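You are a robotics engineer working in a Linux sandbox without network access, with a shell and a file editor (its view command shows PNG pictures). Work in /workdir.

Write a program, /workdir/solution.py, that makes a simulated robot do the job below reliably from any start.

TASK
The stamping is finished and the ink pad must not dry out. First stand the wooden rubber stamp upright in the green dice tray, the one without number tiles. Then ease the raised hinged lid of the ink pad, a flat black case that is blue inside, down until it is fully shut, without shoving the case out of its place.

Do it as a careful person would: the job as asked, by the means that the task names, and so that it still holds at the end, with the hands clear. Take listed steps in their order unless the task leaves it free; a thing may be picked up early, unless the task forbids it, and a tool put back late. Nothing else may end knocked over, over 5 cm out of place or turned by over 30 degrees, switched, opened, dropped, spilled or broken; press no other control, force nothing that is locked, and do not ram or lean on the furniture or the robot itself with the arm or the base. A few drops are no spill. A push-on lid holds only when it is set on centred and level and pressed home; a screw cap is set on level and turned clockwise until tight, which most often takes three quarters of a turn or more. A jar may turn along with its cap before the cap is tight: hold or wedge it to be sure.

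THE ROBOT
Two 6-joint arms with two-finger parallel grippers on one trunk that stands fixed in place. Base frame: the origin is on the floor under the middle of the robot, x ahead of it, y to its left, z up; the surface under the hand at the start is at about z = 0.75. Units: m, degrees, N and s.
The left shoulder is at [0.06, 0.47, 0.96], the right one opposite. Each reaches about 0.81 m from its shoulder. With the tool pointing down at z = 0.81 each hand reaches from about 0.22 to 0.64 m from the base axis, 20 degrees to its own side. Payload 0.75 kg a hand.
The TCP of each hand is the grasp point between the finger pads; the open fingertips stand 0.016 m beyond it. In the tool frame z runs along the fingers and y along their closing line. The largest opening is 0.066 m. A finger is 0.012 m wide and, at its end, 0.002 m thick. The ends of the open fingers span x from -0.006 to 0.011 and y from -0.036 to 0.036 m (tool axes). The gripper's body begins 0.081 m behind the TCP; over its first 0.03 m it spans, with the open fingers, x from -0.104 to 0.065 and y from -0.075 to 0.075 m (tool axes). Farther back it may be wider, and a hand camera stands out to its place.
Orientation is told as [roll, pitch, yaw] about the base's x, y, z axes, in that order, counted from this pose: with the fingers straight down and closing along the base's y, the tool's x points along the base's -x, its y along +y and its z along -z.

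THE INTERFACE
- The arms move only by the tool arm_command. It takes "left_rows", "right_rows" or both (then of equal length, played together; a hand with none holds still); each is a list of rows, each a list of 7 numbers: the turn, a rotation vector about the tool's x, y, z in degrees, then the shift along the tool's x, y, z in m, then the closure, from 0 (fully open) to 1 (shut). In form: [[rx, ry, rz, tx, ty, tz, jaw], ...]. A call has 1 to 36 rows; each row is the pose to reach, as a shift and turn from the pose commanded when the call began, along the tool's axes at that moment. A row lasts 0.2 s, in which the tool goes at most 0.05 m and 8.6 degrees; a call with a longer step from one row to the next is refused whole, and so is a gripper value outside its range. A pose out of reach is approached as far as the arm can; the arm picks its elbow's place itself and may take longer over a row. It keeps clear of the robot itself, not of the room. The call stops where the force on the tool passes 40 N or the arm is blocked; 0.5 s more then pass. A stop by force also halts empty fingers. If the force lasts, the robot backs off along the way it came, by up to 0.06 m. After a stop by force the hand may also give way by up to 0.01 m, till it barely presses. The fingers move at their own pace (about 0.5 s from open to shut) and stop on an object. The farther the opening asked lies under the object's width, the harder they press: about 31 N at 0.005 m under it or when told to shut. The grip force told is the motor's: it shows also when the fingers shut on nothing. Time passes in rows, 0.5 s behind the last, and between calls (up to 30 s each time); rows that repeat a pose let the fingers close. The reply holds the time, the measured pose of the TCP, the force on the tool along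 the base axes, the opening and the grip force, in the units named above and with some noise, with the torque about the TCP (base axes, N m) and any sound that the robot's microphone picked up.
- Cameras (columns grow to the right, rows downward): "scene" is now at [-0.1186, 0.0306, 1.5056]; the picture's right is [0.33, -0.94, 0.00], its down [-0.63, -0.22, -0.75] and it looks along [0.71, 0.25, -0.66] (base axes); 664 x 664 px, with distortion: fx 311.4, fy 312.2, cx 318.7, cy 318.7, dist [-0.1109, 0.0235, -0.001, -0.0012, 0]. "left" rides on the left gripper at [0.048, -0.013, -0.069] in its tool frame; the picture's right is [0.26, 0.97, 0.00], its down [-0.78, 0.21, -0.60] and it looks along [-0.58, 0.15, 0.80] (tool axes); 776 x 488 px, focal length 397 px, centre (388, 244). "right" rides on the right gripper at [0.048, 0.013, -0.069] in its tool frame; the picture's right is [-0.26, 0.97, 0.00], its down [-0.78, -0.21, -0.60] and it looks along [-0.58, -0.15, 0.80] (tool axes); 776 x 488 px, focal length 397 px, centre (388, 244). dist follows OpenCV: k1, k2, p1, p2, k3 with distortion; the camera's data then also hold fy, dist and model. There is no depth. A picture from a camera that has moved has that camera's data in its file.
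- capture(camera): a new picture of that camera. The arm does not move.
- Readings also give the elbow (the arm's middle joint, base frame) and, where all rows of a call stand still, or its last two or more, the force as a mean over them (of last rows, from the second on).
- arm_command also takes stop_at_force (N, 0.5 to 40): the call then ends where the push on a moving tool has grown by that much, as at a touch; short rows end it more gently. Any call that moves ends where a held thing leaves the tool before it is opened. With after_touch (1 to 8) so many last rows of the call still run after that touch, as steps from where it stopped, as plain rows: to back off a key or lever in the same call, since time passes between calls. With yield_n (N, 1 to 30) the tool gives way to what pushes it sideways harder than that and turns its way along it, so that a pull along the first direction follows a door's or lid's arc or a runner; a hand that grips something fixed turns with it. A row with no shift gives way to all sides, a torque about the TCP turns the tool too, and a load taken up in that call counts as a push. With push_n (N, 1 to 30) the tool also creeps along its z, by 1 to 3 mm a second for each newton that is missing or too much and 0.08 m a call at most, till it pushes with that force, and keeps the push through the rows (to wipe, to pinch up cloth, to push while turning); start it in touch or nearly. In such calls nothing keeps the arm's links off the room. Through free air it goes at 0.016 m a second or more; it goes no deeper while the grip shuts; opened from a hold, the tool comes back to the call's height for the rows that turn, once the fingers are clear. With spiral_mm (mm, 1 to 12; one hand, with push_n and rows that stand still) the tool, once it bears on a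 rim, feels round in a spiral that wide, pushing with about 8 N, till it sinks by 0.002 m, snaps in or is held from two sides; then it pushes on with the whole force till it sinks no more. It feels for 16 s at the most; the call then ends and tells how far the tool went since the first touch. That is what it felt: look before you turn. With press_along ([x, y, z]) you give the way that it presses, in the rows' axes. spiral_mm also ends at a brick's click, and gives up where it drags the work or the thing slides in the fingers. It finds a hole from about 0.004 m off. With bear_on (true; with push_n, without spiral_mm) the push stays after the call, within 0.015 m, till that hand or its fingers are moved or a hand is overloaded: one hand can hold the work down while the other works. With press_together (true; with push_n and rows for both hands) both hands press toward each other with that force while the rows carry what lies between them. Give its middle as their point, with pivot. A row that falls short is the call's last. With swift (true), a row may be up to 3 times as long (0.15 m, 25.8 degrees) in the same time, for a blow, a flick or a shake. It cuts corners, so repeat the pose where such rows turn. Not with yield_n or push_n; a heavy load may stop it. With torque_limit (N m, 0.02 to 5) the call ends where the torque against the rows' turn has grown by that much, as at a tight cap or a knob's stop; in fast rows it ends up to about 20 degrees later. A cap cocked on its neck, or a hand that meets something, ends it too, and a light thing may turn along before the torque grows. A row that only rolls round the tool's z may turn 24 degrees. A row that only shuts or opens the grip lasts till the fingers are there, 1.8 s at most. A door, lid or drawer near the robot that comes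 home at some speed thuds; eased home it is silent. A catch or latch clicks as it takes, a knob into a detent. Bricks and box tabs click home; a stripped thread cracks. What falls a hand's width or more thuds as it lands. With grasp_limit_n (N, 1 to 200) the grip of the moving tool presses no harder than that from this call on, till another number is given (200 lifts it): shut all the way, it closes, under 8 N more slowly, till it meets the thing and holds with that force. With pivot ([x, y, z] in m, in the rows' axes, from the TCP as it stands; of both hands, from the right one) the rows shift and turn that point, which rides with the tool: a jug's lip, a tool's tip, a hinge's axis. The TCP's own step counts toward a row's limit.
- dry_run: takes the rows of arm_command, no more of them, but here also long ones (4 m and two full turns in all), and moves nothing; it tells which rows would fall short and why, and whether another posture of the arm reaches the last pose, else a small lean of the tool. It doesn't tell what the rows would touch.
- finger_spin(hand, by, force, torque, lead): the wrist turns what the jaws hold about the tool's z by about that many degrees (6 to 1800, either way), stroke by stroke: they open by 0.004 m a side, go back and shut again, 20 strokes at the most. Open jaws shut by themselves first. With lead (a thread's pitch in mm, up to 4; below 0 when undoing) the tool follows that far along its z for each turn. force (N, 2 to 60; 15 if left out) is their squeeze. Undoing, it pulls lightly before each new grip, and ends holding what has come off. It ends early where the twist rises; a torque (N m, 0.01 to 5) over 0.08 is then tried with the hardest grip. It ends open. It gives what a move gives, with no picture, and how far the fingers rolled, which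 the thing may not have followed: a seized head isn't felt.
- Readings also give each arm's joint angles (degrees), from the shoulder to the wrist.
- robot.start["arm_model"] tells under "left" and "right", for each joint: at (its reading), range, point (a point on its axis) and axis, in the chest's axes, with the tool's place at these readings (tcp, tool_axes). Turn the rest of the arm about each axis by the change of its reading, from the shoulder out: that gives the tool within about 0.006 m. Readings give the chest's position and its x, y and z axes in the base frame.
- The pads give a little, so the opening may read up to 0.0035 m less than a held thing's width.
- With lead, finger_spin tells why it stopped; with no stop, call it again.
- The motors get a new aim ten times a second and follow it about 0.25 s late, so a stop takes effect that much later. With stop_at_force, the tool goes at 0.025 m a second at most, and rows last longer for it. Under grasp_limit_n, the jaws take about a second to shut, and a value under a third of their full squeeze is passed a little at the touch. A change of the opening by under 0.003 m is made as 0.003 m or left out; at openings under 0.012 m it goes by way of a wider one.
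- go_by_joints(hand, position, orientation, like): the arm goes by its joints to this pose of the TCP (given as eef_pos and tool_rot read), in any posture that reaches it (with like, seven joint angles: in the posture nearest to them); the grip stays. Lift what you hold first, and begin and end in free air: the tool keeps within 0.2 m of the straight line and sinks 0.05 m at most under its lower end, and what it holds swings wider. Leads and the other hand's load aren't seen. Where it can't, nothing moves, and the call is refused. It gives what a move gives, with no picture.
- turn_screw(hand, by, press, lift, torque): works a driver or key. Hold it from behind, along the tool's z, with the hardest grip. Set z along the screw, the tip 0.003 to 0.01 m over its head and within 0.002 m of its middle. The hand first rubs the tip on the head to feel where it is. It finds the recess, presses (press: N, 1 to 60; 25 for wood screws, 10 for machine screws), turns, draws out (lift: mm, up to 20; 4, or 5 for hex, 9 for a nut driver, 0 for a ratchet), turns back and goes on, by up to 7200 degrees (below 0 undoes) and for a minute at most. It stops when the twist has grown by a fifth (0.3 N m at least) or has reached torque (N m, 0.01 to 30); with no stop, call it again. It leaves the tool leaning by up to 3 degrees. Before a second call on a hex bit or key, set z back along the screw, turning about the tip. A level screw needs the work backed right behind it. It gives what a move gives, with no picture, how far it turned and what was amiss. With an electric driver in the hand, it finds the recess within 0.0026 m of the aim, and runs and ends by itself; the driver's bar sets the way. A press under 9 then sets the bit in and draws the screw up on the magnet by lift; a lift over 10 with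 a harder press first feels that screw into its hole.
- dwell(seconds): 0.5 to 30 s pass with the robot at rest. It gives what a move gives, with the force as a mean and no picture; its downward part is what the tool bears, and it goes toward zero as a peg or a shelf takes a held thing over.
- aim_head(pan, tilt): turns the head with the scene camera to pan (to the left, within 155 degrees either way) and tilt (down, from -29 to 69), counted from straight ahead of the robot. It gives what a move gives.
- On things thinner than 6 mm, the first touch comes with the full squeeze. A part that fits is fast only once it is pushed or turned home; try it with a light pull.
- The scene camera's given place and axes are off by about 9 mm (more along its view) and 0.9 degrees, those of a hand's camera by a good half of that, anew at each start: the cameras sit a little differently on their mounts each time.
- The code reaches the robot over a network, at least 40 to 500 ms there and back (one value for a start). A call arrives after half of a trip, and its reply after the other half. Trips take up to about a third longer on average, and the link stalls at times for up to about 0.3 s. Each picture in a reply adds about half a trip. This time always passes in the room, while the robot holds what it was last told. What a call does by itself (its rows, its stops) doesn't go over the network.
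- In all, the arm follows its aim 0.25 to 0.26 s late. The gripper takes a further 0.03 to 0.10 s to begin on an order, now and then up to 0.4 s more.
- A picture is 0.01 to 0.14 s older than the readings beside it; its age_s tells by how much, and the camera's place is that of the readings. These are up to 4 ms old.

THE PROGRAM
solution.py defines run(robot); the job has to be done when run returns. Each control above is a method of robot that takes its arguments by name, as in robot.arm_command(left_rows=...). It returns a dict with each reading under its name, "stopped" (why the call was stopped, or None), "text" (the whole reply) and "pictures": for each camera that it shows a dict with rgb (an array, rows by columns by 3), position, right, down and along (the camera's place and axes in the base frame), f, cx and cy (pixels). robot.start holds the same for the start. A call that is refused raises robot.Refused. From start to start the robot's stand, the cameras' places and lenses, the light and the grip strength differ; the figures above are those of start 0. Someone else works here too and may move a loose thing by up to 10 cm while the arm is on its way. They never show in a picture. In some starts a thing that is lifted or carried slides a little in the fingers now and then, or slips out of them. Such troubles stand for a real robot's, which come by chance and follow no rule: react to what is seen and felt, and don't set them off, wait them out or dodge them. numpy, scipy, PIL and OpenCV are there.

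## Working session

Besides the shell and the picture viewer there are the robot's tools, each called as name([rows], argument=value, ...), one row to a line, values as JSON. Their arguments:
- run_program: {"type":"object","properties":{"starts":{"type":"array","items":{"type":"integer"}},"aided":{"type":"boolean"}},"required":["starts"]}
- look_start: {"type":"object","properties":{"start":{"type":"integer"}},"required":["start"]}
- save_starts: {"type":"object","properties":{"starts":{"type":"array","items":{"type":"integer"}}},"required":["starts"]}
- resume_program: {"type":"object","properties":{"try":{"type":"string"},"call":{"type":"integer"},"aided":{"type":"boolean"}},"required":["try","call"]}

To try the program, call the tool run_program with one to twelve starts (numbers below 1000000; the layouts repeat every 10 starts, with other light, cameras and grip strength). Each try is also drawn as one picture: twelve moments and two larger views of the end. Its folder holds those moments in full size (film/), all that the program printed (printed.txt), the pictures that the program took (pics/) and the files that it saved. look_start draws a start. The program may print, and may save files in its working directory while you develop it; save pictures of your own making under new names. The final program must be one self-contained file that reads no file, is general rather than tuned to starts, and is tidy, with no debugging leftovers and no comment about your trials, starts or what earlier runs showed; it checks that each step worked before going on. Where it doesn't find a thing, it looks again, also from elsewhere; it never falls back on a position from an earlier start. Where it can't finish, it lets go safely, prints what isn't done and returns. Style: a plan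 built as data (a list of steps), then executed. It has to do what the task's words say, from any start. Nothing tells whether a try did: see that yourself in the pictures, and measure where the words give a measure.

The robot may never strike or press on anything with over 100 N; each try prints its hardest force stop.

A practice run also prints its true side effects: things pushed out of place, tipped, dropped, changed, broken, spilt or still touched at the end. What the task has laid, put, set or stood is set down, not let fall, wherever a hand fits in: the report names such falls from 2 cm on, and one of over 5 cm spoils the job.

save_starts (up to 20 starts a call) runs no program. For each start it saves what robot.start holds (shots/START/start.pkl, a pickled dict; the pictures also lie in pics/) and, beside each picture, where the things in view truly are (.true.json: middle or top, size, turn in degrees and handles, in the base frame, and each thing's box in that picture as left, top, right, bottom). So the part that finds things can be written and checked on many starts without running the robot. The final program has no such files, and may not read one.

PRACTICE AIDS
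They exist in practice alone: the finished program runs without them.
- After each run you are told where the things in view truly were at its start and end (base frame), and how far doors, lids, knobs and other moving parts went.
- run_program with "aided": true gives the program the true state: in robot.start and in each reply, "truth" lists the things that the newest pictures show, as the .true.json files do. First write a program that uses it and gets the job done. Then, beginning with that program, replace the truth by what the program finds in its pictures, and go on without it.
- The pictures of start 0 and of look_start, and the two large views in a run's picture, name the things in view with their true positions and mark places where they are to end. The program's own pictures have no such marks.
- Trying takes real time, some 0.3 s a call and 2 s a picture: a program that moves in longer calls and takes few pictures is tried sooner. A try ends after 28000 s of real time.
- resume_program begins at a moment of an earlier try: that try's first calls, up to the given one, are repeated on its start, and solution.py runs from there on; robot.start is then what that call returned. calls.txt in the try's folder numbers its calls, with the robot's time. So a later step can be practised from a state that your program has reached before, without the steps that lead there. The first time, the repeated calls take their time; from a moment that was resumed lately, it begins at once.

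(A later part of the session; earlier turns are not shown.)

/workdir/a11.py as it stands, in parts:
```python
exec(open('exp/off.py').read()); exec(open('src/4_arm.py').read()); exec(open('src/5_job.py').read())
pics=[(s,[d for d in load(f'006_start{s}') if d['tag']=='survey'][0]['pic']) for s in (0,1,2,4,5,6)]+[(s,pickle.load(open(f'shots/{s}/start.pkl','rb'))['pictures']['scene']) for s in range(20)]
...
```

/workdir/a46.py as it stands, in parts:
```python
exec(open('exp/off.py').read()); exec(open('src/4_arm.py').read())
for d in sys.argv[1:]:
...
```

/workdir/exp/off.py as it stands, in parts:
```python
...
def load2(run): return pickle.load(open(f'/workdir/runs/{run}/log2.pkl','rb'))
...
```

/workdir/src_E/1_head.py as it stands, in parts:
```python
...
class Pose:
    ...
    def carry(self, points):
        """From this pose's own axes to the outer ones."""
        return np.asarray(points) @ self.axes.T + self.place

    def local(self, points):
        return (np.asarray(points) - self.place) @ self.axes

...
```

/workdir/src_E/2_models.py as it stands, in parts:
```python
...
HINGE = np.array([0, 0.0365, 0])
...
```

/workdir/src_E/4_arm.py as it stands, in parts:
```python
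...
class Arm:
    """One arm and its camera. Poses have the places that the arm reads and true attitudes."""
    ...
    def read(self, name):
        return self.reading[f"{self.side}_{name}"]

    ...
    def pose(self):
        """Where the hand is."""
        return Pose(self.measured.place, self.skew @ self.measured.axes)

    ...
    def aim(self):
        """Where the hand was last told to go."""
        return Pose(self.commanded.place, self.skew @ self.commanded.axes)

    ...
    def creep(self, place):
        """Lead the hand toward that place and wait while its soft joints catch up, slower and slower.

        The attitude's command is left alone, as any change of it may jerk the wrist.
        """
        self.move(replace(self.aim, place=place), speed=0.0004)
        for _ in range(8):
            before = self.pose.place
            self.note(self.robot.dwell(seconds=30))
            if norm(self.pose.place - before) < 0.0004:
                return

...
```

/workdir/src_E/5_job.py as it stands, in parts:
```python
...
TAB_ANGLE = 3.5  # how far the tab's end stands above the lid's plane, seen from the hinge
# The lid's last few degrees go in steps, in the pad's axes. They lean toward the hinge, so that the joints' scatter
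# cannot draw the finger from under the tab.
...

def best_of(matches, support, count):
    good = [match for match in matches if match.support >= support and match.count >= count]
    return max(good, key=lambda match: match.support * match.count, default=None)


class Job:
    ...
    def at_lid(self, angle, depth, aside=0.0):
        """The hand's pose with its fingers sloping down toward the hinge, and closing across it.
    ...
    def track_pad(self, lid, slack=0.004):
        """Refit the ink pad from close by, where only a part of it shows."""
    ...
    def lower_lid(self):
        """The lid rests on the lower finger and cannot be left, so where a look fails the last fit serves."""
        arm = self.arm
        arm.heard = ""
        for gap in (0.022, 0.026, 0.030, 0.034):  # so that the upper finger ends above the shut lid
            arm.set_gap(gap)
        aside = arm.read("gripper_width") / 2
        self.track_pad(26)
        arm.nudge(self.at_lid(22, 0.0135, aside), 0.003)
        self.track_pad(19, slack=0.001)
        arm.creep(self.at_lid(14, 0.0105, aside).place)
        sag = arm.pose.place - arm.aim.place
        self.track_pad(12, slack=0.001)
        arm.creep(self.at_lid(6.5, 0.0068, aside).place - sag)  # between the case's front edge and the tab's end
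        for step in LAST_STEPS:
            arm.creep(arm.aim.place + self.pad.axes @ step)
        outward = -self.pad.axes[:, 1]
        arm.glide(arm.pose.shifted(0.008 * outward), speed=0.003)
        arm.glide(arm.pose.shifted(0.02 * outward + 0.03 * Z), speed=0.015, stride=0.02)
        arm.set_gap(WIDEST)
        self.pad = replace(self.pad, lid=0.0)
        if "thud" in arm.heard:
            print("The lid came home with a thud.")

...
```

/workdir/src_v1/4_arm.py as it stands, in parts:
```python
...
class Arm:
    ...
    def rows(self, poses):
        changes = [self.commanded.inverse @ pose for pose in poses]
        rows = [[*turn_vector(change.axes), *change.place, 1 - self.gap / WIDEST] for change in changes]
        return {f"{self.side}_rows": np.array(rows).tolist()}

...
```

```bash
cd /workdir && python3 - <<'E'
p='src/4_arm.py'; s=open(p).read()
s=s.replace('< 0.0004:\n                return','< 0.00025:\n                return')
open(p,'w').write(s)
p='src/5_job.py'; s=open(p).read()
a=s.index("# The lid's last few degrees go"); b=s.index('\n\n\ndef best_of')
s=s[:a]+'''PER_DEGREE = np.array([0, -0.0002, -0.0008])  # the finger's way, in the pad's axes, that lowers a nearly shut lid
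OVERRUN = 1.9  # the finger is led so many degrees past the shut lid, so that it has almost stopped at the landing
LAST_STEP = np.array([0, 0.0003, -0.0014])'''+s[b:]
a=s.index("        arm.creep(self.at_lid(6.5"); b=s.index('        outward = -self.pad.axes[:, 1]')
s=s[:a]+'''        arm.creep(self.at_lid(7, 0.007, aside).place - sag)  # between the case's front edge and the tab's end
        lid = np.clip(self.pad.lid, 2, 6) if self.track_pad(4, slack=0.001) else 4
        for step in ((lid + OVERRUN) * PER_DEGREE, LAST_STEP, LAST_STEP):
            arm.creep(arm.aim.place + self.pad.axes @ step)
'''+s[b:]
open(p,'w').write(s)
E
cat > a47.py <<'E'
exec(open('exp/off.py').read()); exec(open('src/4_arm.py').read())
for d in sys.argv[1:]:
    L=load2(d); pad=None
    class R: start=L[0][4]
    arm=Arm(R,'right'); rows=[]; fits=[]; stage=0; lid=None; prev=None
    for i,(kind,step,name,kw,rep) in enumerate(L):
        if kind=='fit' and 'pad' in name and 'ease' in step: fits.append('%.1f/%.1f%s'%(kw['lid'],lid,'' if kw['ok'] else 'F')); rows=[]; stage=0; prev=None
        if kind=='fit' and 'pad' in name and kw['ok'] and (pad is None or 'shut' not in step): pad=Pose(kw['place'],kw['axes']); arm.skew=kw['skew']
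        if kind=='call' and name in('arm_command','dwell') and 'ease' in step:
            arm.reading=rep
            t=pad.local(arm.pose.carry(np.array([.004,0,.019])-Y*arm.read('gripper_width')/2))-HINGE
            T={x['name']:x for x in rep.get('truth') or []}; lid=T['ink pad lid']['now']
            if name=='arm_command' and prev=='dwell': stage+=1
            prev=name; rows.append((rep['clock'],lid,-t[1]*1e3,t[2]*1e3,stage,bool(rep.get('heard')),T['ink pad']['centre'][1]*1e3,name=='arm_command'))
    a=np.array(rows); k=np.argmax(a[:,1]<.58); at=lambda x: np.interp(-x,-np.minimum.accumulate(a[:,1])+1e-6*np.arange(len(a)),a[:,0])
    tc=a[:k+1][a[:k+1,7]>0][-1,0]; y0=[x for x in L[0][4]['truth'] if x['name']=='ink pad'][0]['centre'][1]*1e3
    print(d,'fit/true',' '.join(fits),'| u0 %.1f w0 %.1f | cross stage %d t %.0f speed %.3f u %.1f w %.1f | shove %d+%d+%d'%(a[0,2],a[0,3],a[k,4],at(.58)-tc,.6/(at(.28)-at(.88)),a[k,2],a[k,3],a[0,6]-y0,a[k,6]-a[0,6],a[-1,6]-a[k,6]),'THUD'*int(a[:,5].any()))
E
./build.sh dbg exp/e22.py
```

```text
1102 solution.py
```

run_program(starts=[65,201,202,31,100,68], aided=true)

```text
start 65: the program ran to its end; ended at 945 s after 286 calls; force stops 0; side effects: none; picture: runs/050_start65/film.png
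truly, at the start (base frame, m): rubber stamp middle [0.32, -0.09, 0.801], turned 0.0 degrees; dice tray top [0.35, 0.12, 0.756], turned -2.0 degrees; ink pad lid middle [0.32, -0.036, 0.792], turned to 111.3 degrees (shut 0.0, open 150.0); dice tray middle [0.35, 0.12, 0.769], turned 0.0 degrees; ink pad middle [0.32, -0.09, 0.756], turned 0.0 degrees; dice tower middle [0.33, -0.56, 0.865], turned -90.0 degrees; blue die middle [0.611, 0.127, 0.759], turned -83.0 degrees; blue die middle [0.612, 0.108, 0.759], turned -86.0 degrees; pen cap middle [0.601, 0.224, 0.756], turned 77.0 degrees; folded card leaf middle [0.601, 0.253, 0.764], turned to 0.6 degrees (shut -50.0, open 120.0); folded card middle [0.608, 0.251, 0.75], turned -104.0 degrees; card box right tab middle [0.674, -0.156, 0.76], turned to 80.0 degrees (shut 90.0, open 95.0); black sketch pen middle [0.609, 0.281, 0.755], turned 77.0 degrees; card box tongue middle [0.694, -0.136, 0.769], turned to -7.0 degrees (shut 0.0, open 95.0); card box flap middle [0.693, -0.135, 0.758], turned to 37.0 degrees (shut 0.0, open 90.0)
truly, at the end (base frame, m): rubber stamp middle [0.38, 0.13, 0.795], turned 7.0 degrees; dice tray top [0.35, 0.12, 0.756], turned -2.0 degrees; ink pad lid middle [0.32, -0.088, 0.764], turned to -0.0 degrees (shut 0.0, open 150.0); ink pad middle [0.32, -0.088, 0.756], turned 0.0 degrees; dice tray middle [0.35, 0.12, 0.769], turned 0.0 degrees; blue die middle [0.612, 0.108, 0.759], turned -86.0 degrees; blue die middle [0.611, 0.127, 0.759], turned -83.0 degrees; card box right tab middle [0.674, -0.156, 0.76], turned to 80.0 degrees (shut 90.0, open 95.0); card box tongue middle [0.694, -0.136, 0.769], turned to -7.0 degrees (shut 0.0, open 95.0)
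truly, parts that move: ink pad lid turns from 0 (shut) to 150 (open) degrees: 111.3 at the start, 0 to 111.3 on the way, -0 at the end; folded card leaf turns from -50 (shut) to 120 (open) degrees: 0.6 at the start, 0.6 to 0.6 on the way, 0.6 at the end; card box right tab turns from 90 (shut) to 95 (open) degrees: 80 at the start, 80 to 80 on the way, 80 at the end; card box tongue turns from 0 (shut) to 95 (open) degrees: -7 at the start, -7 to -7 on the way, -7 at the end; card box flap turns from 0 (shut) to 90 (open) degrees: 37 at the start, 37 to 37 on the way, 37 at the end
The stamp stands in the tray and the ink pad is shut.

start 201: the program ran to its end; ended at 888 s after 273 calls; force stops 0; side effects: none; picture: runs/050_start201/film.png
truly, at the start (base frame, m): rubber stamp middle [0.32, -0.09, 0.801], turned 0.0 degrees; dice tray top [0.35, 0.12, 0.756], turned -2.0 degrees; ink pad lid middle [0.32, -0.036, 0.792], turned to 111.3 degrees (shut 0.0, open 150.0); dice tray middle [0.35, 0.12, 0.769], turned 0.0 degrees; ink pad middle [0.32, -0.09, 0.756], turned 0.0 degrees; blue die middle [0.611, 0.127, 0.759], turned -82.0 degrees; blue die middle [0.612, 0.108, 0.759], turned -85.0 degrees; pen cap middle [0.6, 0.224, 0.756], turned 77.0 degrees; folded card leaf middle [0.601, 0.253, 0.764], turned to 0.6 degrees (shut -50.0, open 120.0); folded card middle [0.608, 0.251, 0.75], turned -104.0 degrees; black sketch pen middle [0.609, 0.281, 0.755], turned 77.0 degrees
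truly, at the end (base frame, m): rubber stamp middle [0.379, 0.138, 0.795], turned 7.0 degrees; dice tray top [0.35, 0.12, 0.756], turned -2.0 degrees; ink pad lid middle [0.32, -0.089, 0.764], turned to -0.0 degrees (shut 0.0, open 150.0); ink pad middle [0.32, -0.088, 0.756], turned 0.0 degrees; dice tray middle [0.35, 0.12, 0.769], turned 0.0 degrees; blue die middle [0.612, 0.108, 0.759], turned -85.0 degrees; blue die middle [0.611, 0.127, 0.759], turned -82.0 degrees; card box right tab middle [0.674, -0.156, 0.76], turned to 80.0 degrees (shut 90.0, open 95.0); card box tongue middle [0.694, -0.136, 0.769], turned to -7.0 degrees (shut 0.0, open 95.0); card box flap middle [0.693, -0.135, 0.758], turned to 37.0 degrees (shut 0.0, open 90.0)
truly, parts that move: ink pad lid turns from 0 (shut) to 150 (open) degrees: 111.3 at the start, -0 to 111.3 on the way, -0 at the end; folded card leaf turns from -50 (shut) to 120 (open) degrees: 0.6 at the start, 0.6 to 0.6 on the way, 0.6 at the end; card box right tab turns from 90 (shut) to 95 (open) degrees: 80 at the start, 80 to 80 on the way, 80 at the end; card box tongue turns from 0 (shut) to 95 (open) degrees: -7 at the start, -7 to -7 on the way, -7 at the end; card box flap turns from 0 (shut) to 90 (open) degrees: 37 at the start, 37 to 37 on the way, 37 at the end
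The stamp stands in the tray and the ink pad is shut.

start 202: the program ran to its end; ended at 843 s after 270 calls; force stops 0; side effects: none; picture: runs/050_start202/film.png
truly, at the start (base frame, m): rubber stamp middle [0.37, -0.14, 0.801], turned 0.0 degrees; dice tray top [0.4, 0.07, 0.756], turned -2.0 degrees; ink pad lid middle [0.37, -0.086, 0.792], turned to 111.3 degrees (shut 0.0, open 150.0); dice tray middle [0.4, 0.07, 0.769], turned 0.0 degrees; ink pad middle [0.37, -0.14, 0.756], turned 0.0 degrees; dice tower middle [0.38, -0.61, 0.865], turned -90.0 degrees; card box right tab middle [0.724, -0.206, 0.76], turned to 80.0 degrees (shut 90.0, open 95.0); blue die middle [0.662, 0.058, 0.759], turned -85.0 degrees; blue die middle [0.661, 0.077, 0.759], turned -82.0 degrees; card box tongue middle [0.744, -0.186, 0.769], turned to -7.0 degrees (shut 0.0, open 95.0); pen cap middle [0.65, 0.174, 0.756], turned 77.0 degrees; card box flap middle [0.743, -0.185, 0.758], turned to 37.0 degrees (shut 0.0, open 90.0); folded card leaf middle [0.651, 0.203, 0.764], turned to 0.6 degrees (shut -50.0, open 120.0); card box middle [0.774, -0.227, 0.76], turned -144.0 degrees; folded card middle [0.658, 0.201, 0.75], turned -104.0 degrees; black sketch pen middle [0.659, 0.231, 0.755], turned 77.0 degrees
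truly, at the end (base frame, m): rubber stamp middle [0.414, 0.086, 0.795], turned 10.0 degrees; dice tray top [0.4, 0.07, 0.756], turned -2.0 degrees; ink pad lid middle [0.371, -0.137, 0.764], turned to -0.0 degrees (shut 0.0, open 150.0); ink pad middle [0.371, -0.137, 0.756], turned 1.0 degrees; dice tray middle [0.4, 0.07, 0.769], turned 0.0 degrees; blue die middle [0.662, 0.058, 0.759], turned -85.0 degrees; blue die middle [0.661, 0.077, 0.759], turned -82.0 degrees; card box right tab middle [0.724, -0.206, 0.76], turned to 80.0 degrees (shut 90.0, open 95.0); card box tongue middle [0.744, -0.186, 0.769], turned to -7.0 degrees (shut 0.0, open 95.0); card box flap middle [0.743, -0.185, 0.758], turned to 37.0 degrees (shut 0.0, open 90.0)
truly, parts that move: ink pad lid turns from 0 (shut) to 150 (open) degrees: 111.3 at the start, -0 to 111.4 on the way, -0 at the end; card box right tab turns from 90 (shut) to 95 (open) degrees: 80 at the start, 80 to 80 on the way, 80 at the end; card box tongue turns from 0 (shut) to 95 (open) degrees: -7 at the start, -7 to -7 on the way, -7 at the end; card box flap turns from 0 (shut) to 90 (open) degrees: 37 at the start, 37 to 37 on the way, 37 at the end; folded card leaf turns from -50 (shut) to 120 (open) degrees: 0.6 at the start, 0.6 to 0.6 on the way, 0.6 at the end
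The stamp stands in the tray and the ink pad is shut.

start 31: the program ran to its end; ended at 884 s after 296 calls; force stops 0; side effects: none; picture: runs/050_start31/film.png
truly, at the start (base frame, m): rubber stamp middle [0.32, -0.09, 0.801], turned 0.0 degrees; dice tray top [0.35, 0.12, 0.756], turned -2.0 degrees; ink pad lid middle [0.32, -0.036, 0.792], turned to 111.3 degrees (shut 0.0, open 150.0); dice tray middle [0.35, 0.12, 0.769], turned 0.0 degrees; ink pad middle [0.32, -0.09, 0.756], turned 0.0 degrees; blue die middle [0.611, 0.127, 0.759], turned -83.0 degrees; blue die middle [0.612, 0.108, 0.759], turned -86.0 degrees; pen cap middle [0.601, 0.224, 0.756], turned 77.0 degrees; folded card leaf middle [0.601, 0.253, 0.764], turned to 0.6 degrees (shut -50.0, open 120.0); folded card middle [0.608, 0.251, 0.75], turned -104.0 degrees; dice tower middle [0.33, -0.56, 0.865], turned -90.0 degrees; black sketch pen middle [0.609, 0.281, 0.755], turned 77.0 degrees; card box right tab middle [0.674, -0.156, 0.76], turned to 80.0 degrees (shut 90.0, open 95.0); card box tongue middle [0.694, -0.136, 0.769], turned to -7.0 degrees (shut 0.0, open 95.0); card box flap middle [0.693, -0.135, 0.758], turned to 37.0 degrees (shut 0.0, open 90.0)
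truly, at the end (base frame, m): rubber stamp middle [0.381, 0.138, 0.795], turned 8.0 degrees; dice tray top [0.35, 0.12, 0.756], turned -2.0 degrees; ink pad lid middle [0.321, -0.086, 0.764], turned to -0.0 degrees (shut 0.0, open 150.0); ink pad middle [0.321, -0.086, 0.756], turned 1.0 degrees; dice tray middle [0.35, 0.12, 0.769], turned 0.0 degrees; blue die middle [0.612, 0.108, 0.759], turned -86.0 degrees; blue die middle [0.611, 0.127, 0.759], turned -83.0 degrees; card box right tab middle [0.674, -0.156, 0.76], turned to 80.0 degrees (shut 90.0, open 95.0); card box tongue middle [0.694, -0.136, 0.769], turned to -7.0 degrees (shut 0.0, open 95.0); card box flap middle [0.693, -0.135, 0.758], turned to 37.0 degrees (shut 0.0, open 90.0)
truly, parts that move: ink pad lid turns from 0 (shut) to 150 (open) degrees: 111.3 at the start, -0 to 111.3 on the way, -0 at the end; folded card leaf turns from -50 (shut) to 120 (open) degrees: 0.6 at the start, 0.6 to 0.6 on the way, 0.6 at the end; card box right tab turns from 90 (shut) to 95 (open) degrees: 80 at the start, 80 to 80 on the way, 80 at the end; card box tongue turns from 0 (shut) to 95 (open) degrees: -7 at the start, -7 to -7 on the way, -7 at the end; card box flap turns from 0 (shut) to 90 (open) degrees: 37 at the start, 37 to 37 on the way, 37 at the end
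The stamp stands in the tray and the ink pad is shut.

start 100: the program ran to its end; ended at 899 s after 290 calls; force stops 0; side effects: none; picture: runs/050_start100/film.png
truly, at the start (base frame, m): rubber stamp middle [0.37, -0.04, 0.801], turned 0.0 degrees; dice tray top [0.4, 0.17, 0.756], turned -2.0 degrees; ink pad lid middle [0.37, 0.014, 0.792], turned to 111.3 degrees (shut 0.0, open 150.0); ink pad middle [0.37, -0.04, 0.756], turned 0.0 degrees; dice tray middle [0.4, 0.17, 0.769], turned 0.0 degrees; dice tower middle [0.38, -0.51, 0.865], turned -90.0 degrees; blue die middle [0.662, 0.158, 0.759], turned -86.0 degrees; blue die middle [0.661, 0.177, 0.759], turned -83.0 degrees
truly, at the end (base frame, m): rubber stamp middle [0.363, 0.153, 0.795], turned 8.0 degrees; dice tray top [0.4, 0.17, 0.756], turned -2.0 degrees; ink pad lid middle [0.37, -0.039, 0.764], turned to -0.0 degrees (shut 0.0, open 150.0); ink pad middle [0.37, -0.038, 0.756], turned 0.0 degrees; dice tray middle [0.4, 0.17, 0.769], turned 0.0 degrees; blue die middle [0.662, 0.158, 0.759], turned -86.0 degrees; blue die middle [0.661, 0.177, 0.759], turned -83.0 degrees; card box right tab middle [0.724, -0.106, 0.76], turned to 80.0 degrees (shut 90.0, open 95.0); card box tongue middle [0.744, -0.086, 0.769], turned to -7.0 degrees (shut 0.0, open 95.0); card box flap middle [0.743, -0.085, 0.758], turned to 37.0 degrees (shut 0.0, open 90.0)
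truly, parts that move: ink pad lid turns from 0 (shut) to 150 (open) degrees: 111.3 at the start, 0 to 111.3 on the way, -0 at the end; card box right tab turns from 90 (shut) to 95 (open) degrees: 80 at the start, 80 to 80 on the way, 80 at the end; card box tongue turns from 0 (shut) to 95 (open) degrees: -7 at the start, -7 to -7 on the way, -7 at the end; card box flap turns from 0 (shut) to 90 (open) degrees: 37 at the start, 37 to 37 on the way, 37 at the end; folded card leaf turns from -50 (shut) to 120 (open) degrees: 0.6 at the start, 0.6 to 0.6 on the way, 0.6 at the end
The stamp stands in the tray and the ink pad is shut.

start 68: the program ran to its end; ended at 944 s after 298 calls; force stops 0; side effects: none; picture: runs/050_start68/film.png
truly, at the start (base frame, m): rubber stamp middle [0.37, -0.04, 0.801], turned 0.0 degrees; dice tray top [0.4, 0.17, 0.756], turned -2.0 degrees; ink pad lid middle [0.37, 0.014, 0.792], turned to 111.3 degrees (shut 0.0, open 150.0); ink pad middle [0.37, -0.04, 0.756], turned 0.0 degrees; dice tray middle [0.4, 0.17, 0.769], turned 0.0 degrees; dice tower middle [0.38, -0.51, 0.865], turned -90.0 degrees; card box right tab middle [0.724, -0.106, 0.76], turned to 80.0 degrees (shut 90.0, open 95.0); card box tongue middle [0.744, -0.086, 0.769], turned to -7.0 degrees (shut 0.0, open 95.0); card box flap middle [0.743, -0.085, 0.758], turned to 37.0 degrees (shut 0.0, open 90.0); blue die middle [0.662, 0.158, 0.759], turned -86.0 degrees; blue die middle [0.661, 0.177, 0.759], turned -83.0 degrees; card box middle [0.774, -0.127, 0.76], turned -144.0 degrees; pen cap middle [0.651, 0.274, 0.756], turned 77.0 degrees
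truly, at the end (base frame, m): rubber stamp middle [0.374, 0.155, 0.795], turned 7.0 degrees; dice tray top [0.4, 0.17, 0.756], turned -2.0 degrees; ink pad lid middle [0.37, -0.039, 0.764], turned to -0.0 degrees (shut 0.0, open 150.0); ink pad middle [0.37, -0.038, 0.756], turned 0.0 degrees; dice tray middle [0.4, 0.17, 0.769], turned 0.0 degrees; blue die middle [0.662, 0.158, 0.759], turned -86.0 degrees; blue die middle [0.661, 0.177, 0.759], turned -83.0 degrees; card box right tab middle [0.724, -0.106, 0.76], turned to 80.0 degrees (shut 90.0, open 95.0); card box tongue middle [0.744, -0.086, 0.769], turned to -7.0 degrees (shut 0.0, open 95.0); card box flap middle [0.743, -0.085, 0.758], turned to 37.0 degrees (shut 0.0, open 90.0)
truly, parts that move: ink pad lid turns from 0 (shut) to 150 (open) degrees: 111.3 at the start, -0 to 111.3 on the way, -0 at the end; card box right tab turns from 90 (shut) to 95 (open) degrees: 80 at the start, 80 to 80 on the way, 80 at the end; card box tongue turns from 0 (shut) to 95 (open) degrees: -7 at the start, -7 to -7 on the way, -7 at the end; card box flap turns from 0 (shut) to 90 (open) degrees: 37 at the start, 37 to 37 on the way, 37 at the end; folded card leaf turns from -50 (shut) to 120 (open) degrees: 0.6 at the start, 0.6 to 0.6 on the way, 0.6 at the end
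The stamp stands in the tray and the ink pad is shut.
```

```bash
cd /workdir && python3 a47.py $(ls runs | grep ^050_)
```

```text
050_start100 fit/true 26.7/28.0 19.8/20.6 10.1/11.3 0.5/3.8 | u0 74.3 w0 2.0 | cross stage 0 t 97 speed 0.012 u 75.3 w -0.8 | shove 1+1+0 
050_start201 fit/true 21.0/21.9 17.1/17.7 11.7/13.5 2.6/5.2 | u0 72.6 w0 1.3 | cross stage 0 t 22 speed 0.057 u 74.5 w -1.4 | shove 1+0+1 
050_start202 fit/true 24.7/25.8 18.6/19.6 10.8/11.6 2.1/2.9 | u0 75.7 w0 3.7 | cross stage 0 t 32 speed 0.071 u 76.1 w 1.4 | shove 3+0+0 
050_start31 fit/true 21.1/22.5 20.0/21.6 11.0/13.7 1.0/5.4 | u0 73.7 w0 1.7 | cross stage 0 t 97 speed 0.011 u 75.4 w -1.6 | shove 3+0+1 
050_start65 fit/true 23.1/23.7 18.0/18.9 10.3/11.6 3.5/5.7 | u0 74.5 w0 2.7 | cross stage 0 t 69 speed 0.030 u 75.5 w -1.4 | shove 2+0+0 
050_start68 fit/true 26.1/26.4 18.8/19.6 10.3/11.6 2.5/4.1 | u0 76.8 w0 5.0 | cross stage 0 t 88 speed 0.010 u 78.0 w 2.2 | shove 1+1+0 
```

```bash
cd /workdir; ls; cat build.sh; wc -l src/*; cat src/1_head.py src/6_plan.py
```

```text
__pycache__
a1.py
a10.py
a11.py
a12.py
a13.py
a14.py
a15.py
a16.py
a17.py
a18.py
a19.py
a2.py
a20.py
a21.py
a22.py
a23.py
a24.py
a25.py
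a26.py
a27.py
a28.py
a29.py
a3.py
a30.py
a31.py
a32.py
a33.py
a34.py
a35.py
a36.py
a37.py
a38.py
a39.py
a4.py
a40.py
a41.py
a42.py
a43.py
a44.py
a45.py
a46.py
a47.py
a5.py
a6.py
a7.py
a8.py
a9.py
build.sh
exp
fing.pkl
mkreplay.py
mont.py
pics
rep.py
runs
shots
solution.py
src
src_B
src_C
src_E
src_v1
src_v2
src_v3
start0
summ.py
view
#!/bin/bash
# build.sh [dbg [extra.py]]
cd /workdir; cat src/[1-9]_*.py > solution.py
[ "$1" = dbg ] && cat exp/dbg.py >> solution.py
[ -n "$2" ] && cat $2 >> solution.py
python3 -m py_compile solution.py && wc -l solution.py
  108 src/1_head.py
   68 src/2_models.py
  249 src/3_vision.py
  169 src/4_arm.py
  368 src/5_job.py
   63 src/6_plan.py
 1025 total
"""Stand the rubber stamp in the green dice tray, then ease the ink pad's lid shut.

Things are found by fitting the outlines of simple solid models to colour edges in the
pictures. The head camera gives rough places; the hand camera, calibrated on the fingers
that it sees, gives places relative to the hand. Lengths are in m, angles in degrees.
"""
from copy import copy
from dataclasses import dataclass, replace
from functools import cached_property
from itertools import product

import cv2
import numpy as np
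from numpy.linalg import norm
from scipy.ndimage import map_coordinates
from scipy.optimize import least_squares
from scipy.spatial.transform import Rotation


class Trouble(Exception):
    """A step did not work."""


# ---------------------------------------------------------------- geometry

X, Y, Z = np.eye(3)


def turn(vector):
    return Rotation.from_rotvec(vector, degrees=True).as_matrix()


def turn_vector(matrix):
    return Rotation.from_matrix(matrix).as_rotvec(degrees=True)


def unit(vector):
    return vector / np.maximum(norm(vector, axis=-1, keepdims=True), 1e-12)


def bearing(vector):
    return np.degrees(np.arctan2(vector[1], vector[0]))


def angle_between(a, b):
    return np.degrees(np.arccos(np.clip(unit(a) @ unit(b), -1, 1)))


@dataclass(frozen=True)
class Pose:
    place: np.ndarray
    axes: np.ndarray
    lid: float = 0.0

    def carry(self, points):
        """From this pose's own axes to the outer ones."""
        return np.asarray(points) @ self.axes.T + self.place

    def local(self, points):
        return (np.asarray(points) - self.place) @ self.axes

    def shifted(self, shift):
        return replace(self, place=self.place + shift)

    def __matmul__(self, inner):
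        return Pose(self.carry(inner.place), self.axes @ inner.axes, inner.lid)

    @property
    def inverse(self):
        return Pose(-self.place @ self.axes, self.axes.T)

    def twist_to(self, other):
        """The shift and the turn that lead to the other pose, in the outer axes."""
        return np.r_[other.place - self.place, turn_vector(other.axes @ self.axes.T)]

    def twisted(self, twist):
        return Pose(self.place + twist[:3], turn(twist[3:]) @ self.axes)

    def way_through(self, waypoints, stride, swing):
        """Poses along straight lines, no farther apart than that shift and that turn."""
        poses = []
        for start, end in zip([self, *waypoints], waypoints):
            twist = start.twist_to(end)
            count = int(np.ceil(max(norm(twist[:3]) / stride, norm(twist[3:]) / swing, 1)))
            poses += [start.twisted(twist * k / count) for k in range(1, count + 1)]
        return poses


ORIGIN = Pose(np.zeros(3), np.eye(3))


def box(xs, ys, zs):
    return np.array(list(product(xs, ys, zs)), float)


def rounded_box(xs, ys, zs, radius):
    """A box whose edges are cut back as if rounded."""
    corners = box(xs, ys, zs)
    inward = np.sign(corners.mean(0) - corners) * radius
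    return np.vstack([corners + inward * cut for cut in (*(1 - np.eye(3)), *(0.3 + 0.7 * np.eye(3)))])


def lathe(profile):
    """Rings of points about the z axis, from (height, radius) pairs."""
    angles = np.radians(np.arange(0, 360, 15))
    return np.array([[r * np.cos(a), r * np.sin(a), z] for z, r in profile for a in angles])


# ---------------------------------------------------------------- the plan

@dataclass(frozen=True)
class Step:
    name: str
    action: object  # raises Trouble where its own check fails
    back_to: str = ""  # the step to go on from after trouble; by default this one
    unless: object = bool  # tells when the step is not needed; by default it always is


def make_plan(job):
    return [
        Step("move the arms out of the view", job.spread_arms),
        Step("find the ink pad", job.spot_pad),
        Step("calibrate the hand camera", job.calibrate),
        Step("measure the ink pad", job.measure_pad, "move the arms out of the view"),
        Step("find the tray", job.find_tray),
        Step("find the stamp", job.find_stamp, unless=job.holds_stamp),
        Step("grip the stamp", job.grip_stamp, "find the stamp", unless=job.holds_stamp),
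        Step("carry the stamp over the tray", job.carry_stamp, "find the tray"),
        Step("stand the stamp in the tray", job.set_stamp_down, "find the tray"),
        Step("see that the stamp stands in the tray", job.check_stamp, "find the tray"),
        Step("find the lid", job.find_pad),
        Step("put a finger on each side of the lid", job.straddle_lid, "find the lid", unless=job.lid_is_down),
        Step("tip the lid onto the lower finger", job.tip_lid, "find the lid", unless=job.lid_is_down),
        Step("ease the lid down", job.lower_lid, "find the lid", unless=job.lid_is_down),
        Step("see that the lid is shut", job.check_lid, "find the lid"),
        Step("move the hand clear", job.withdraw),
    ]


def attempt(name, action, troubles):
    try:
        action()
    except troubles as trouble:
        print(f"Could not {name}: {trouble}")
        return False
    return True


def execute(plan, recover, troubles, setbacks=8):
    """Run the steps, going back after trouble; returns the names of those that are left undone."""
    names = [step.name for step in plan]
    position = 0
    while position < len(plan) and setbacks >= 0:
        step = plan[position]
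        if step.unless() or attempt(step.name, step.action, troubles):
            position += 1
        else:
            position, setbacks = names.index(step.back_to or step.name), setbacks - 1
            attempt("get clear", recover, troubles)
    return names[position:]


def run(robot):
    job = Job(robot)
    troubles = (Trouble, robot.Refused)
    undone = execute(make_plan(job), job.withdraw, troubles)
    if undone:
        attempt("let go safely", job.give_up, troubles)
        print("Not done: " + "; ".join(undone))
    else:
        print("The stamp stands in the tray and the ink pad is shut.")
```

```bash
cd /workdir; cat src/2_models.py src/3_vision.py
```

```text
# ---------------------------------------------------------------- what the things look like

@dataclass(frozen=True)
class Layer:
    """Convex parts of one colour, and parts that may stand in front of them."""
    colour: str
    parts: list
    blockers: list


TABLE = 0.75
WIDEST = 0.066  # the gripper's opening

# The ink pad's axes: from the middle of the blue face, x along the hinge, y toward it, z up.
PAD_HEIGHT = 0.009
HINGE = np.array([0, 0.0365, 0])
BLUE_FACE = box((-0.051, 0.051), (-0.0317, 0.0317), [0])
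CASE = rounded_box((-0.056, 0.056), (-0.0366, 0.0366), (-0.0062, -0.003), 0.001)
LID = rounded_box((-0.055, 0.055), (-0.0724, 0.001), (0.0009, 0.008), 0.0015)  # from the hinge, when shut
TAB = rounded_box((-0.015, 0.015), (-0.0775, -0.071), (0.0042, 0.007), 0.0008)

# The stamp's axes: from the middle of its knob, x along its block, z away from its foot.
KNOB_HEIGHT = 0.061
BLOCK = rounded_box((-0.031, 0.031), (-0.0147, 0.0147), (-0.055, -0.0437), 0.0023)
LABELS = [box((-0.028, 0.028), (side * 0.0135, side * 0.0147), (-0.057, -0.051)) for side in (-1, 1)]
NECK = lathe([(-0.0437, 0.0077), (-0.025, 0.007)])
KNOB = lathe([(-0.025, 0.007), (-0.005, 0.0157), (0, 0.0161), (0.005, 0.0156), (0.010, 0.0128), (0.017, 0)])

# The tray's axes: from the middle of its green floor, x along its longer side, z up.
TRAY_HEIGHT = 0.006
TRAY_FLOOR = np.array([0.216, 0.166])


def lid_pose(pad):
    return pad @ Pose(HINGE, turn(-pad.lid * X))


def ink_pad(pad):
    lid = [lid_pose(pad).carry(part) for part in (LID, TAB)]
    return [Layer("blue", [pad.carry(BLUE_FACE)], lid), Layer("grey", [pad.carry(CASE)] + lid, [])]


def rubber_stamp(stamp):
    wood = [stamp.carry(part) for part in (BLOCK, NECK, KNOB)]
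    return [Layer("varnish", wood, [stamp.carry(part) for part in LABELS])]


def tray_space(tray, margin=0.0, height=0.0):
    half = TRAY_FLOOR / 2 + margin
    return tray.carry(box((-half[0], half[0]), (-half[1], half[1]), (0, height)))


def tray_felt(tray):
    return [Layer("green", [tray_space(tray)], [])]


def finger_parts(gap, near, far, margin=0.0):
    """Both fingers in the tool's axes, between two distances back from their ends."""
    return [np.array([[x, side * (gap / 2 + y), 0.016 - s] for s in (near, far)
                      for x in (-0.0009 - 0.314 * s - margin, 0.0086 + 0.225 * s + margin)
                      for y in (0.074 * s - margin, 0.0022 + 0.359 * s + margin)]) for side in (-1, 1)]


def fingertips(hand):
    tips, roots = finger_parts(WIDEST, 0, 0.026), finger_parts(WIDEST, 0.024, 0.05, 0.001)
    return [Layer("grey", [hand.carry(part) for part in tips], [hand.carry(part) for part in roots])]


# ---------------------------------------------------------------- pictures

def ramp(values, low, high):
    return np.clip((values - low) / (high - low), 0, 1).astype(np.float32)


COLOURS = {  # each from the logarithms of red, green and blue to a likeness between 0 and 1
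    "blue": lambda r, g, b: ramp(b - np.maximum(r, g), 0.2, 0.75),
    "green": lambda r, g, b: ramp(np.minimum(g - r, g - b + 0.2), 0.05, 0.35),
    "varnish": lambda r, g, b: ramp(np.minimum(g - b, r - g + 0.2)
                                    + 0.5 * np.maximum(np.minimum(r, g) - 4.4, 0), 0.0, 0.35),
    "grey": lambda r, g, b: 1 - ramp(np.maximum(r, g) - np.minimum(np.minimum(r, g), b), 0.05, 0.3),
}


def log_colours(rgb):
    return np.log(cv2.GaussianBlur(rgb.astype(np.float32), (0, 0), 0.8) + 8)


def colour_cast(logs):
    """The tint of pixels that are grey on the whole."""
    logs = logs.reshape(-1, 3)
    return np.median(logs - logs[:, 1:2], 0)


def sample(image, pixels):
    return map_coordinates(image, [pixels[..., 1], pixels[..., 0]], order=1, mode="nearest")


def camera_pose(picture):
    axes = np.column_stack([picture["right"], picture["down"], picture["along"]])
    return Pose(np.array(picture["position"], float), Rotation.from_matrix(axes).as_matrix())


class View:
    """A picture and where it was taken from.

    A hand's camera is placed by the tool's reading, which is turned by `skew` about the TCP
    to give the true attitude, and by the camera's `mount` on the tool.
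    """

    def __init__(self, picture, holder=None, mount=ORIGIN, skew=np.eye(3), cast=0.0, fingers=()):
        self.holder = holder or camera_pose(picture)
        self.mount = mount
        self.skew = skew
        self.focal = np.array([picture["f"], picture.get("fy", picture["f"])])
        self.centre = np.array([picture["cx"], picture["cy"]])
        self.radial = np.array(picture.get("dist", np.zeros(5)))[:2]
        self.logs = log_colours(picture["rgb"]) - np.float32(cast)
        self.size = np.array(self.logs.shape[1::-1])
        self.likeness = {}
        self.fingers = fingers

    def skewed(self, skew):
        other = copy(self)
        other.skew, other.hidden = skew, self.hidden
        return other

    def tool(self, skew=None):
        return Pose(self.holder.place, (self.skew if skew is None else skew) @ self.holder.axes)

    def camera(self, skew=None):
        return self.tool(skew) @ self.mount

    def colour(self, name):
        if name not in self.likeness:
            self.likeness[name] = COLOURS[name](*np.moveaxis(self.logs, 2, 0))
        return self.likeness[name]

    def project(self, points, skew=None):
        seen = self.camera(skew).local(points)
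        flat = seen[..., :2] / np.maximum(seen[..., 2:], 0.005)
        square = np.minimum((flat ** 2).sum(-1, keepdims=True), 4)
        return flat * (1 + self.radial[0] * square + self.radial[1] * square ** 2) * self.focal + self.centre

    def on_level(self, pixels, height):
        """The points at that height that show at these pixels."""
        flat = bent = (np.asarray(pixels) - self.centre) / self.focal
        for _ in range(8):
            square = (flat ** 2).sum(-1, keepdims=True)
            flat = bent / (1 + self.radial[0] * square + self.radial[1] * square ** 2)
        camera = self.camera()
        rays = np.concatenate([flat, np.ones_like(flat[..., :1])], -1) @ camera.axes.T
        return camera.place + rays * (height - camera.place[2]) / np.minimum(rays[..., 2:], -0.05)

    def mask(self, parts):
        image = np.zeros(self.size[::-1], np.uint8)
        for part in parts:
            cv2.fillConvexPoly(image, cv2.convexHull(np.round(self.project(part)).astype(np.int32)), 1)
        return image

    @cached_property
    def hidden(self):
        """Where the fingers or the picture's border keep an edge from being seen."""
        image = self.mask(self.tool().carry(part) for part in self.fingers)
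        image[[0, -1]] = image[:, [0, -1]] = 1
        return cv2.dilate(image, np.ones((9, 9), np.uint8))

    def pick(self, image, pixels):
        pixels = np.clip(np.round(pixels), 0, self.size - 1).astype(int)
        return image[pixels[..., 1], pixels[..., 0]]


@dataclass
class Outline:
    """Points along a layer's visible outline, each lying between two corners of its parts."""
    first: np.ndarray
    second: np.ndarray
    share: np.ndarray
    normals: np.ndarray

    def points(self, layer):
        corners = np.vstack(layer.parts)
        return corners[self.first] * (1 - self.share[:, None]) + corners[self.second] * self.share[:, None]


def trace(view, layer, spacing=4.0, clip=True):
    pieces, offset = [], 0
    for part in layer.parts:
        pixels = view.project(part).astype(np.float32)
        hull = cv2.convexHull(pixels, returnPoints=False).ravel()
        sides = pixels[np.roll(hull, -1)] - pixels[hull]
        lengths = norm(sides, axis=1)
        ends = np.cumsum(lengths)
        along = np.linspace(0, ends[-1], int(np.clip(ends[-1] / spacing, 16, 600)), endpoint=False)
        side = np.minimum(np.searchsorted(ends, along, side="right"), len(hull) - 1)
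        share = 1 - (ends[side] - along) / np.maximum(lengths[side], 1e-6)
        pieces.append((offset + hull[side], offset + np.roll(hull, -1)[side], share,
                       unit(sides[side][:, ::-1] * [1, -1])))
        offset += len(part)
    outline = Outline(*map(np.concatenate, zip(*pieces)))
    pixels = view.project(outline.points(layer))
    seen = view.pick(view.mask(layer.parts + layer.blockers), pixels + 2 * outline.normals) == 0
    seen &= view.pick(view.mask(layer.blockers), pixels - 2 * outline.normals) == 0
    if clip:
        seen &= view.pick(view.hidden, pixels) == 0
    return Outline(outline.first[seen], outline.second[seen], outline.share[seen], outline.normals[seen])


def snap(image, pixels, normals, reach):
    """The nearest clear outward fall of the image along each normal, and whether there is one."""
    steps = np.arange(-reach - 1.5, reach + 1.51, 0.5)
    lines = pixels[:, None] + steps[:, None] * normals[:, None]
    tangents = (normals[:, ::-1] * [1, -1])[:, None]
    profile = np.mean([sample(image, lines + k * tangents) for k in (-1.5, 0, 1.5)], 0)
    fall, steps = profile[:, :-6] - profile[:, 6:], steps[3:-3]
    best = np.argmax(fall * (1 - 0.4 * (steps / reach) ** 2), 1)
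    peak = fall[np.arange(len(fall)), best]
    weights = np.clip(fall - peak[:, None] / 2, 0, None) * (np.abs(steps - steps[best, None]) <= 2.5)
    offsets = (weights * steps).sum(1) / np.maximum(weights.sum(1), 1e-9)
    return pixels + offsets[:, None] * normals, peak > 0.15


@dataclass(frozen=True)
class Match:
    pose: Pose
    skew: np.ndarray
    support: float  # the share of the visible outline that lies on an edge
    count: int  # how many points of the outline lie on an edge


def fit(view, model, guess, place, attitude=(0, 0, 0), skew=0.0, lid=0.0, start=None, reaches=(10, 6, 4, 3)):
    """Bring the model's outline onto the picture's edges.

    place, attitude, skew and lid tell how far off the guess and the view's skew may be.
    """
    slack = np.concatenate([np.broadcast_to(s, n) for s, n in ((place, 3), (attitude, 3), (skew, 3), (lid, 1))])
    free = slack > 0

    def state(x):
        change = np.zeros(10)
        change[free] = x * slack[free]
        pose = Pose(guess.place + change[:3], turn(change[3:6]) @ guess.axes, guess.lid + change[9])
        return pose, turn(change[6:9]) @ view.skew

    def misfit(x):
        pose, skewed = state(x)
        return np.concatenate([((view.project(o.points(layer), skewed) - edges) * o.normals).sum(1)[found]
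                               for layer, o, (edges, found) in zip(model(pose), outlines, snapped)])

    def cost(x):
        errors = misfit(x) / scale
        return np.concatenate([np.sign(errors) * np.sqrt(np.log1p(errors ** 2)), x])

    start = start or guess
    x = np.r_[start.place - guess.place, turn_vector(start.axes @ guess.axes.T), 0, 0, 0, start.lid - guess.lid]
    x = x[free] / slack[free]
    for reach in reaches:
        pose, skewed = state(x)
        current = view.skewed(skewed)
        layers = model(pose)
        outlines = [trace(current, layer) for layer in layers]
        snapped = [snap(view.colour(layer.colour), current.project(o.points(layer)), o.normals, reach)
                   for layer, o in zip(layers, outlines)]
        scale = max(reach / 4, 1.0)
        x = least_squares(cost, x, method="lm", max_nfev=25 * len(x), xtol=1e-4, ftol=1e-4).x
    count = int((np.abs(misfit(x)) < 1.5).sum())
    return Match(*state(x), count / max(sum(len(o.share) for o in outlines), 1), count)


def search(view, model, guesses, radius, step, keep=3):
    """Slide each guess over a level grid; the poses whose outlines have the most contrast."""
    ticks = np.arange(-round(radius / step), round(radius / step) + 1) * step
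    shifts = box(ticks, ticks, [0])
    soft, ranked = {}, []
    for guess in guesses:
        contrast, count = np.zeros(len(shifts)), 1
        for layer in model(guess):
            if layer.colour not in soft:
                soft[layer.colour] = cv2.GaussianBlur(view.colour(layer.colour), (0, 0), 1.5)
            outline = trace(view, layer, spacing=8, clip=False)
            pixels = view.project(outline.points(layer) + shifts[:, None])
            fall = (view.pick(soft[layer.colour], pixels - 4 * outline.normals)
                    - view.pick(soft[layer.colour], pixels + 4 * outline.normals))
            contrast += (fall * (view.pick(view.hidden, pixels) == 0)).sum(1)
            count += len(outline.share)
        ranked.append((contrast.max() / count, guess.shifted(shifts[contrast.argmax()])))
    return [pose for _, pose in sorted(ranked, key=lambda entry: -entry[0])[:keep]]


def patches(view, colour, height, size):
    """Level rectangles of that colour and about that size, the best first."""
    mask = cv2.morphologyEx((view.colour(colour) > 0.55).astype(np.uint8), cv2.MORPH_CLOSE, np.ones((5, 5), np.uint8))
    found = []
    for contour in cv2.findContours(mask, cv2.RETR_EXTERNAL, cv2.CHAIN_APPROX_NONE)[0]:
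        if cv2.contourArea(contour) < 40:
            continue
        middle, sides, yaw = cv2.minAreaRect(view.on_level(contour[:, 0], height)[:, :2].astype(np.float32))
        if sides[0] < sides[1]:
            sides, yaw = sides[::-1], yaw + 90
        mismatch = np.abs(np.log(np.maximum(sides, 1e-3) / np.asarray(size))).max()
        if mismatch < 0.35:
            found.append((mismatch, Pose(np.array([*middle, height]), turn(((yaw + 90) % 180 - 90) * Z))))
    return [pose for _, pose in sorted(found, key=lambda entry: entry[0])]


def within(view, image, part):
    """The image's values where a convex part shows."""
    return image[view.mask([part]) > 0]


def is_plain_tray(view, tray):
    """The whole floor is bare felt, and no pale number tiles stand along the rim."""
    felt = view.colour("green") > 0.55
    floor = within(view, felt, tray_space(tray, -0.015))
    paleness = view.logs[..., :2].min(2) - np.median(view.logs[..., 1][felt & (view.mask([tray_space(tray)]) > 0)])
    return floor.mean() > 0.8 and within(view, paleness > 0.5, tray_space(tray, 0.01, 0.06)).mean() < 0.1
```

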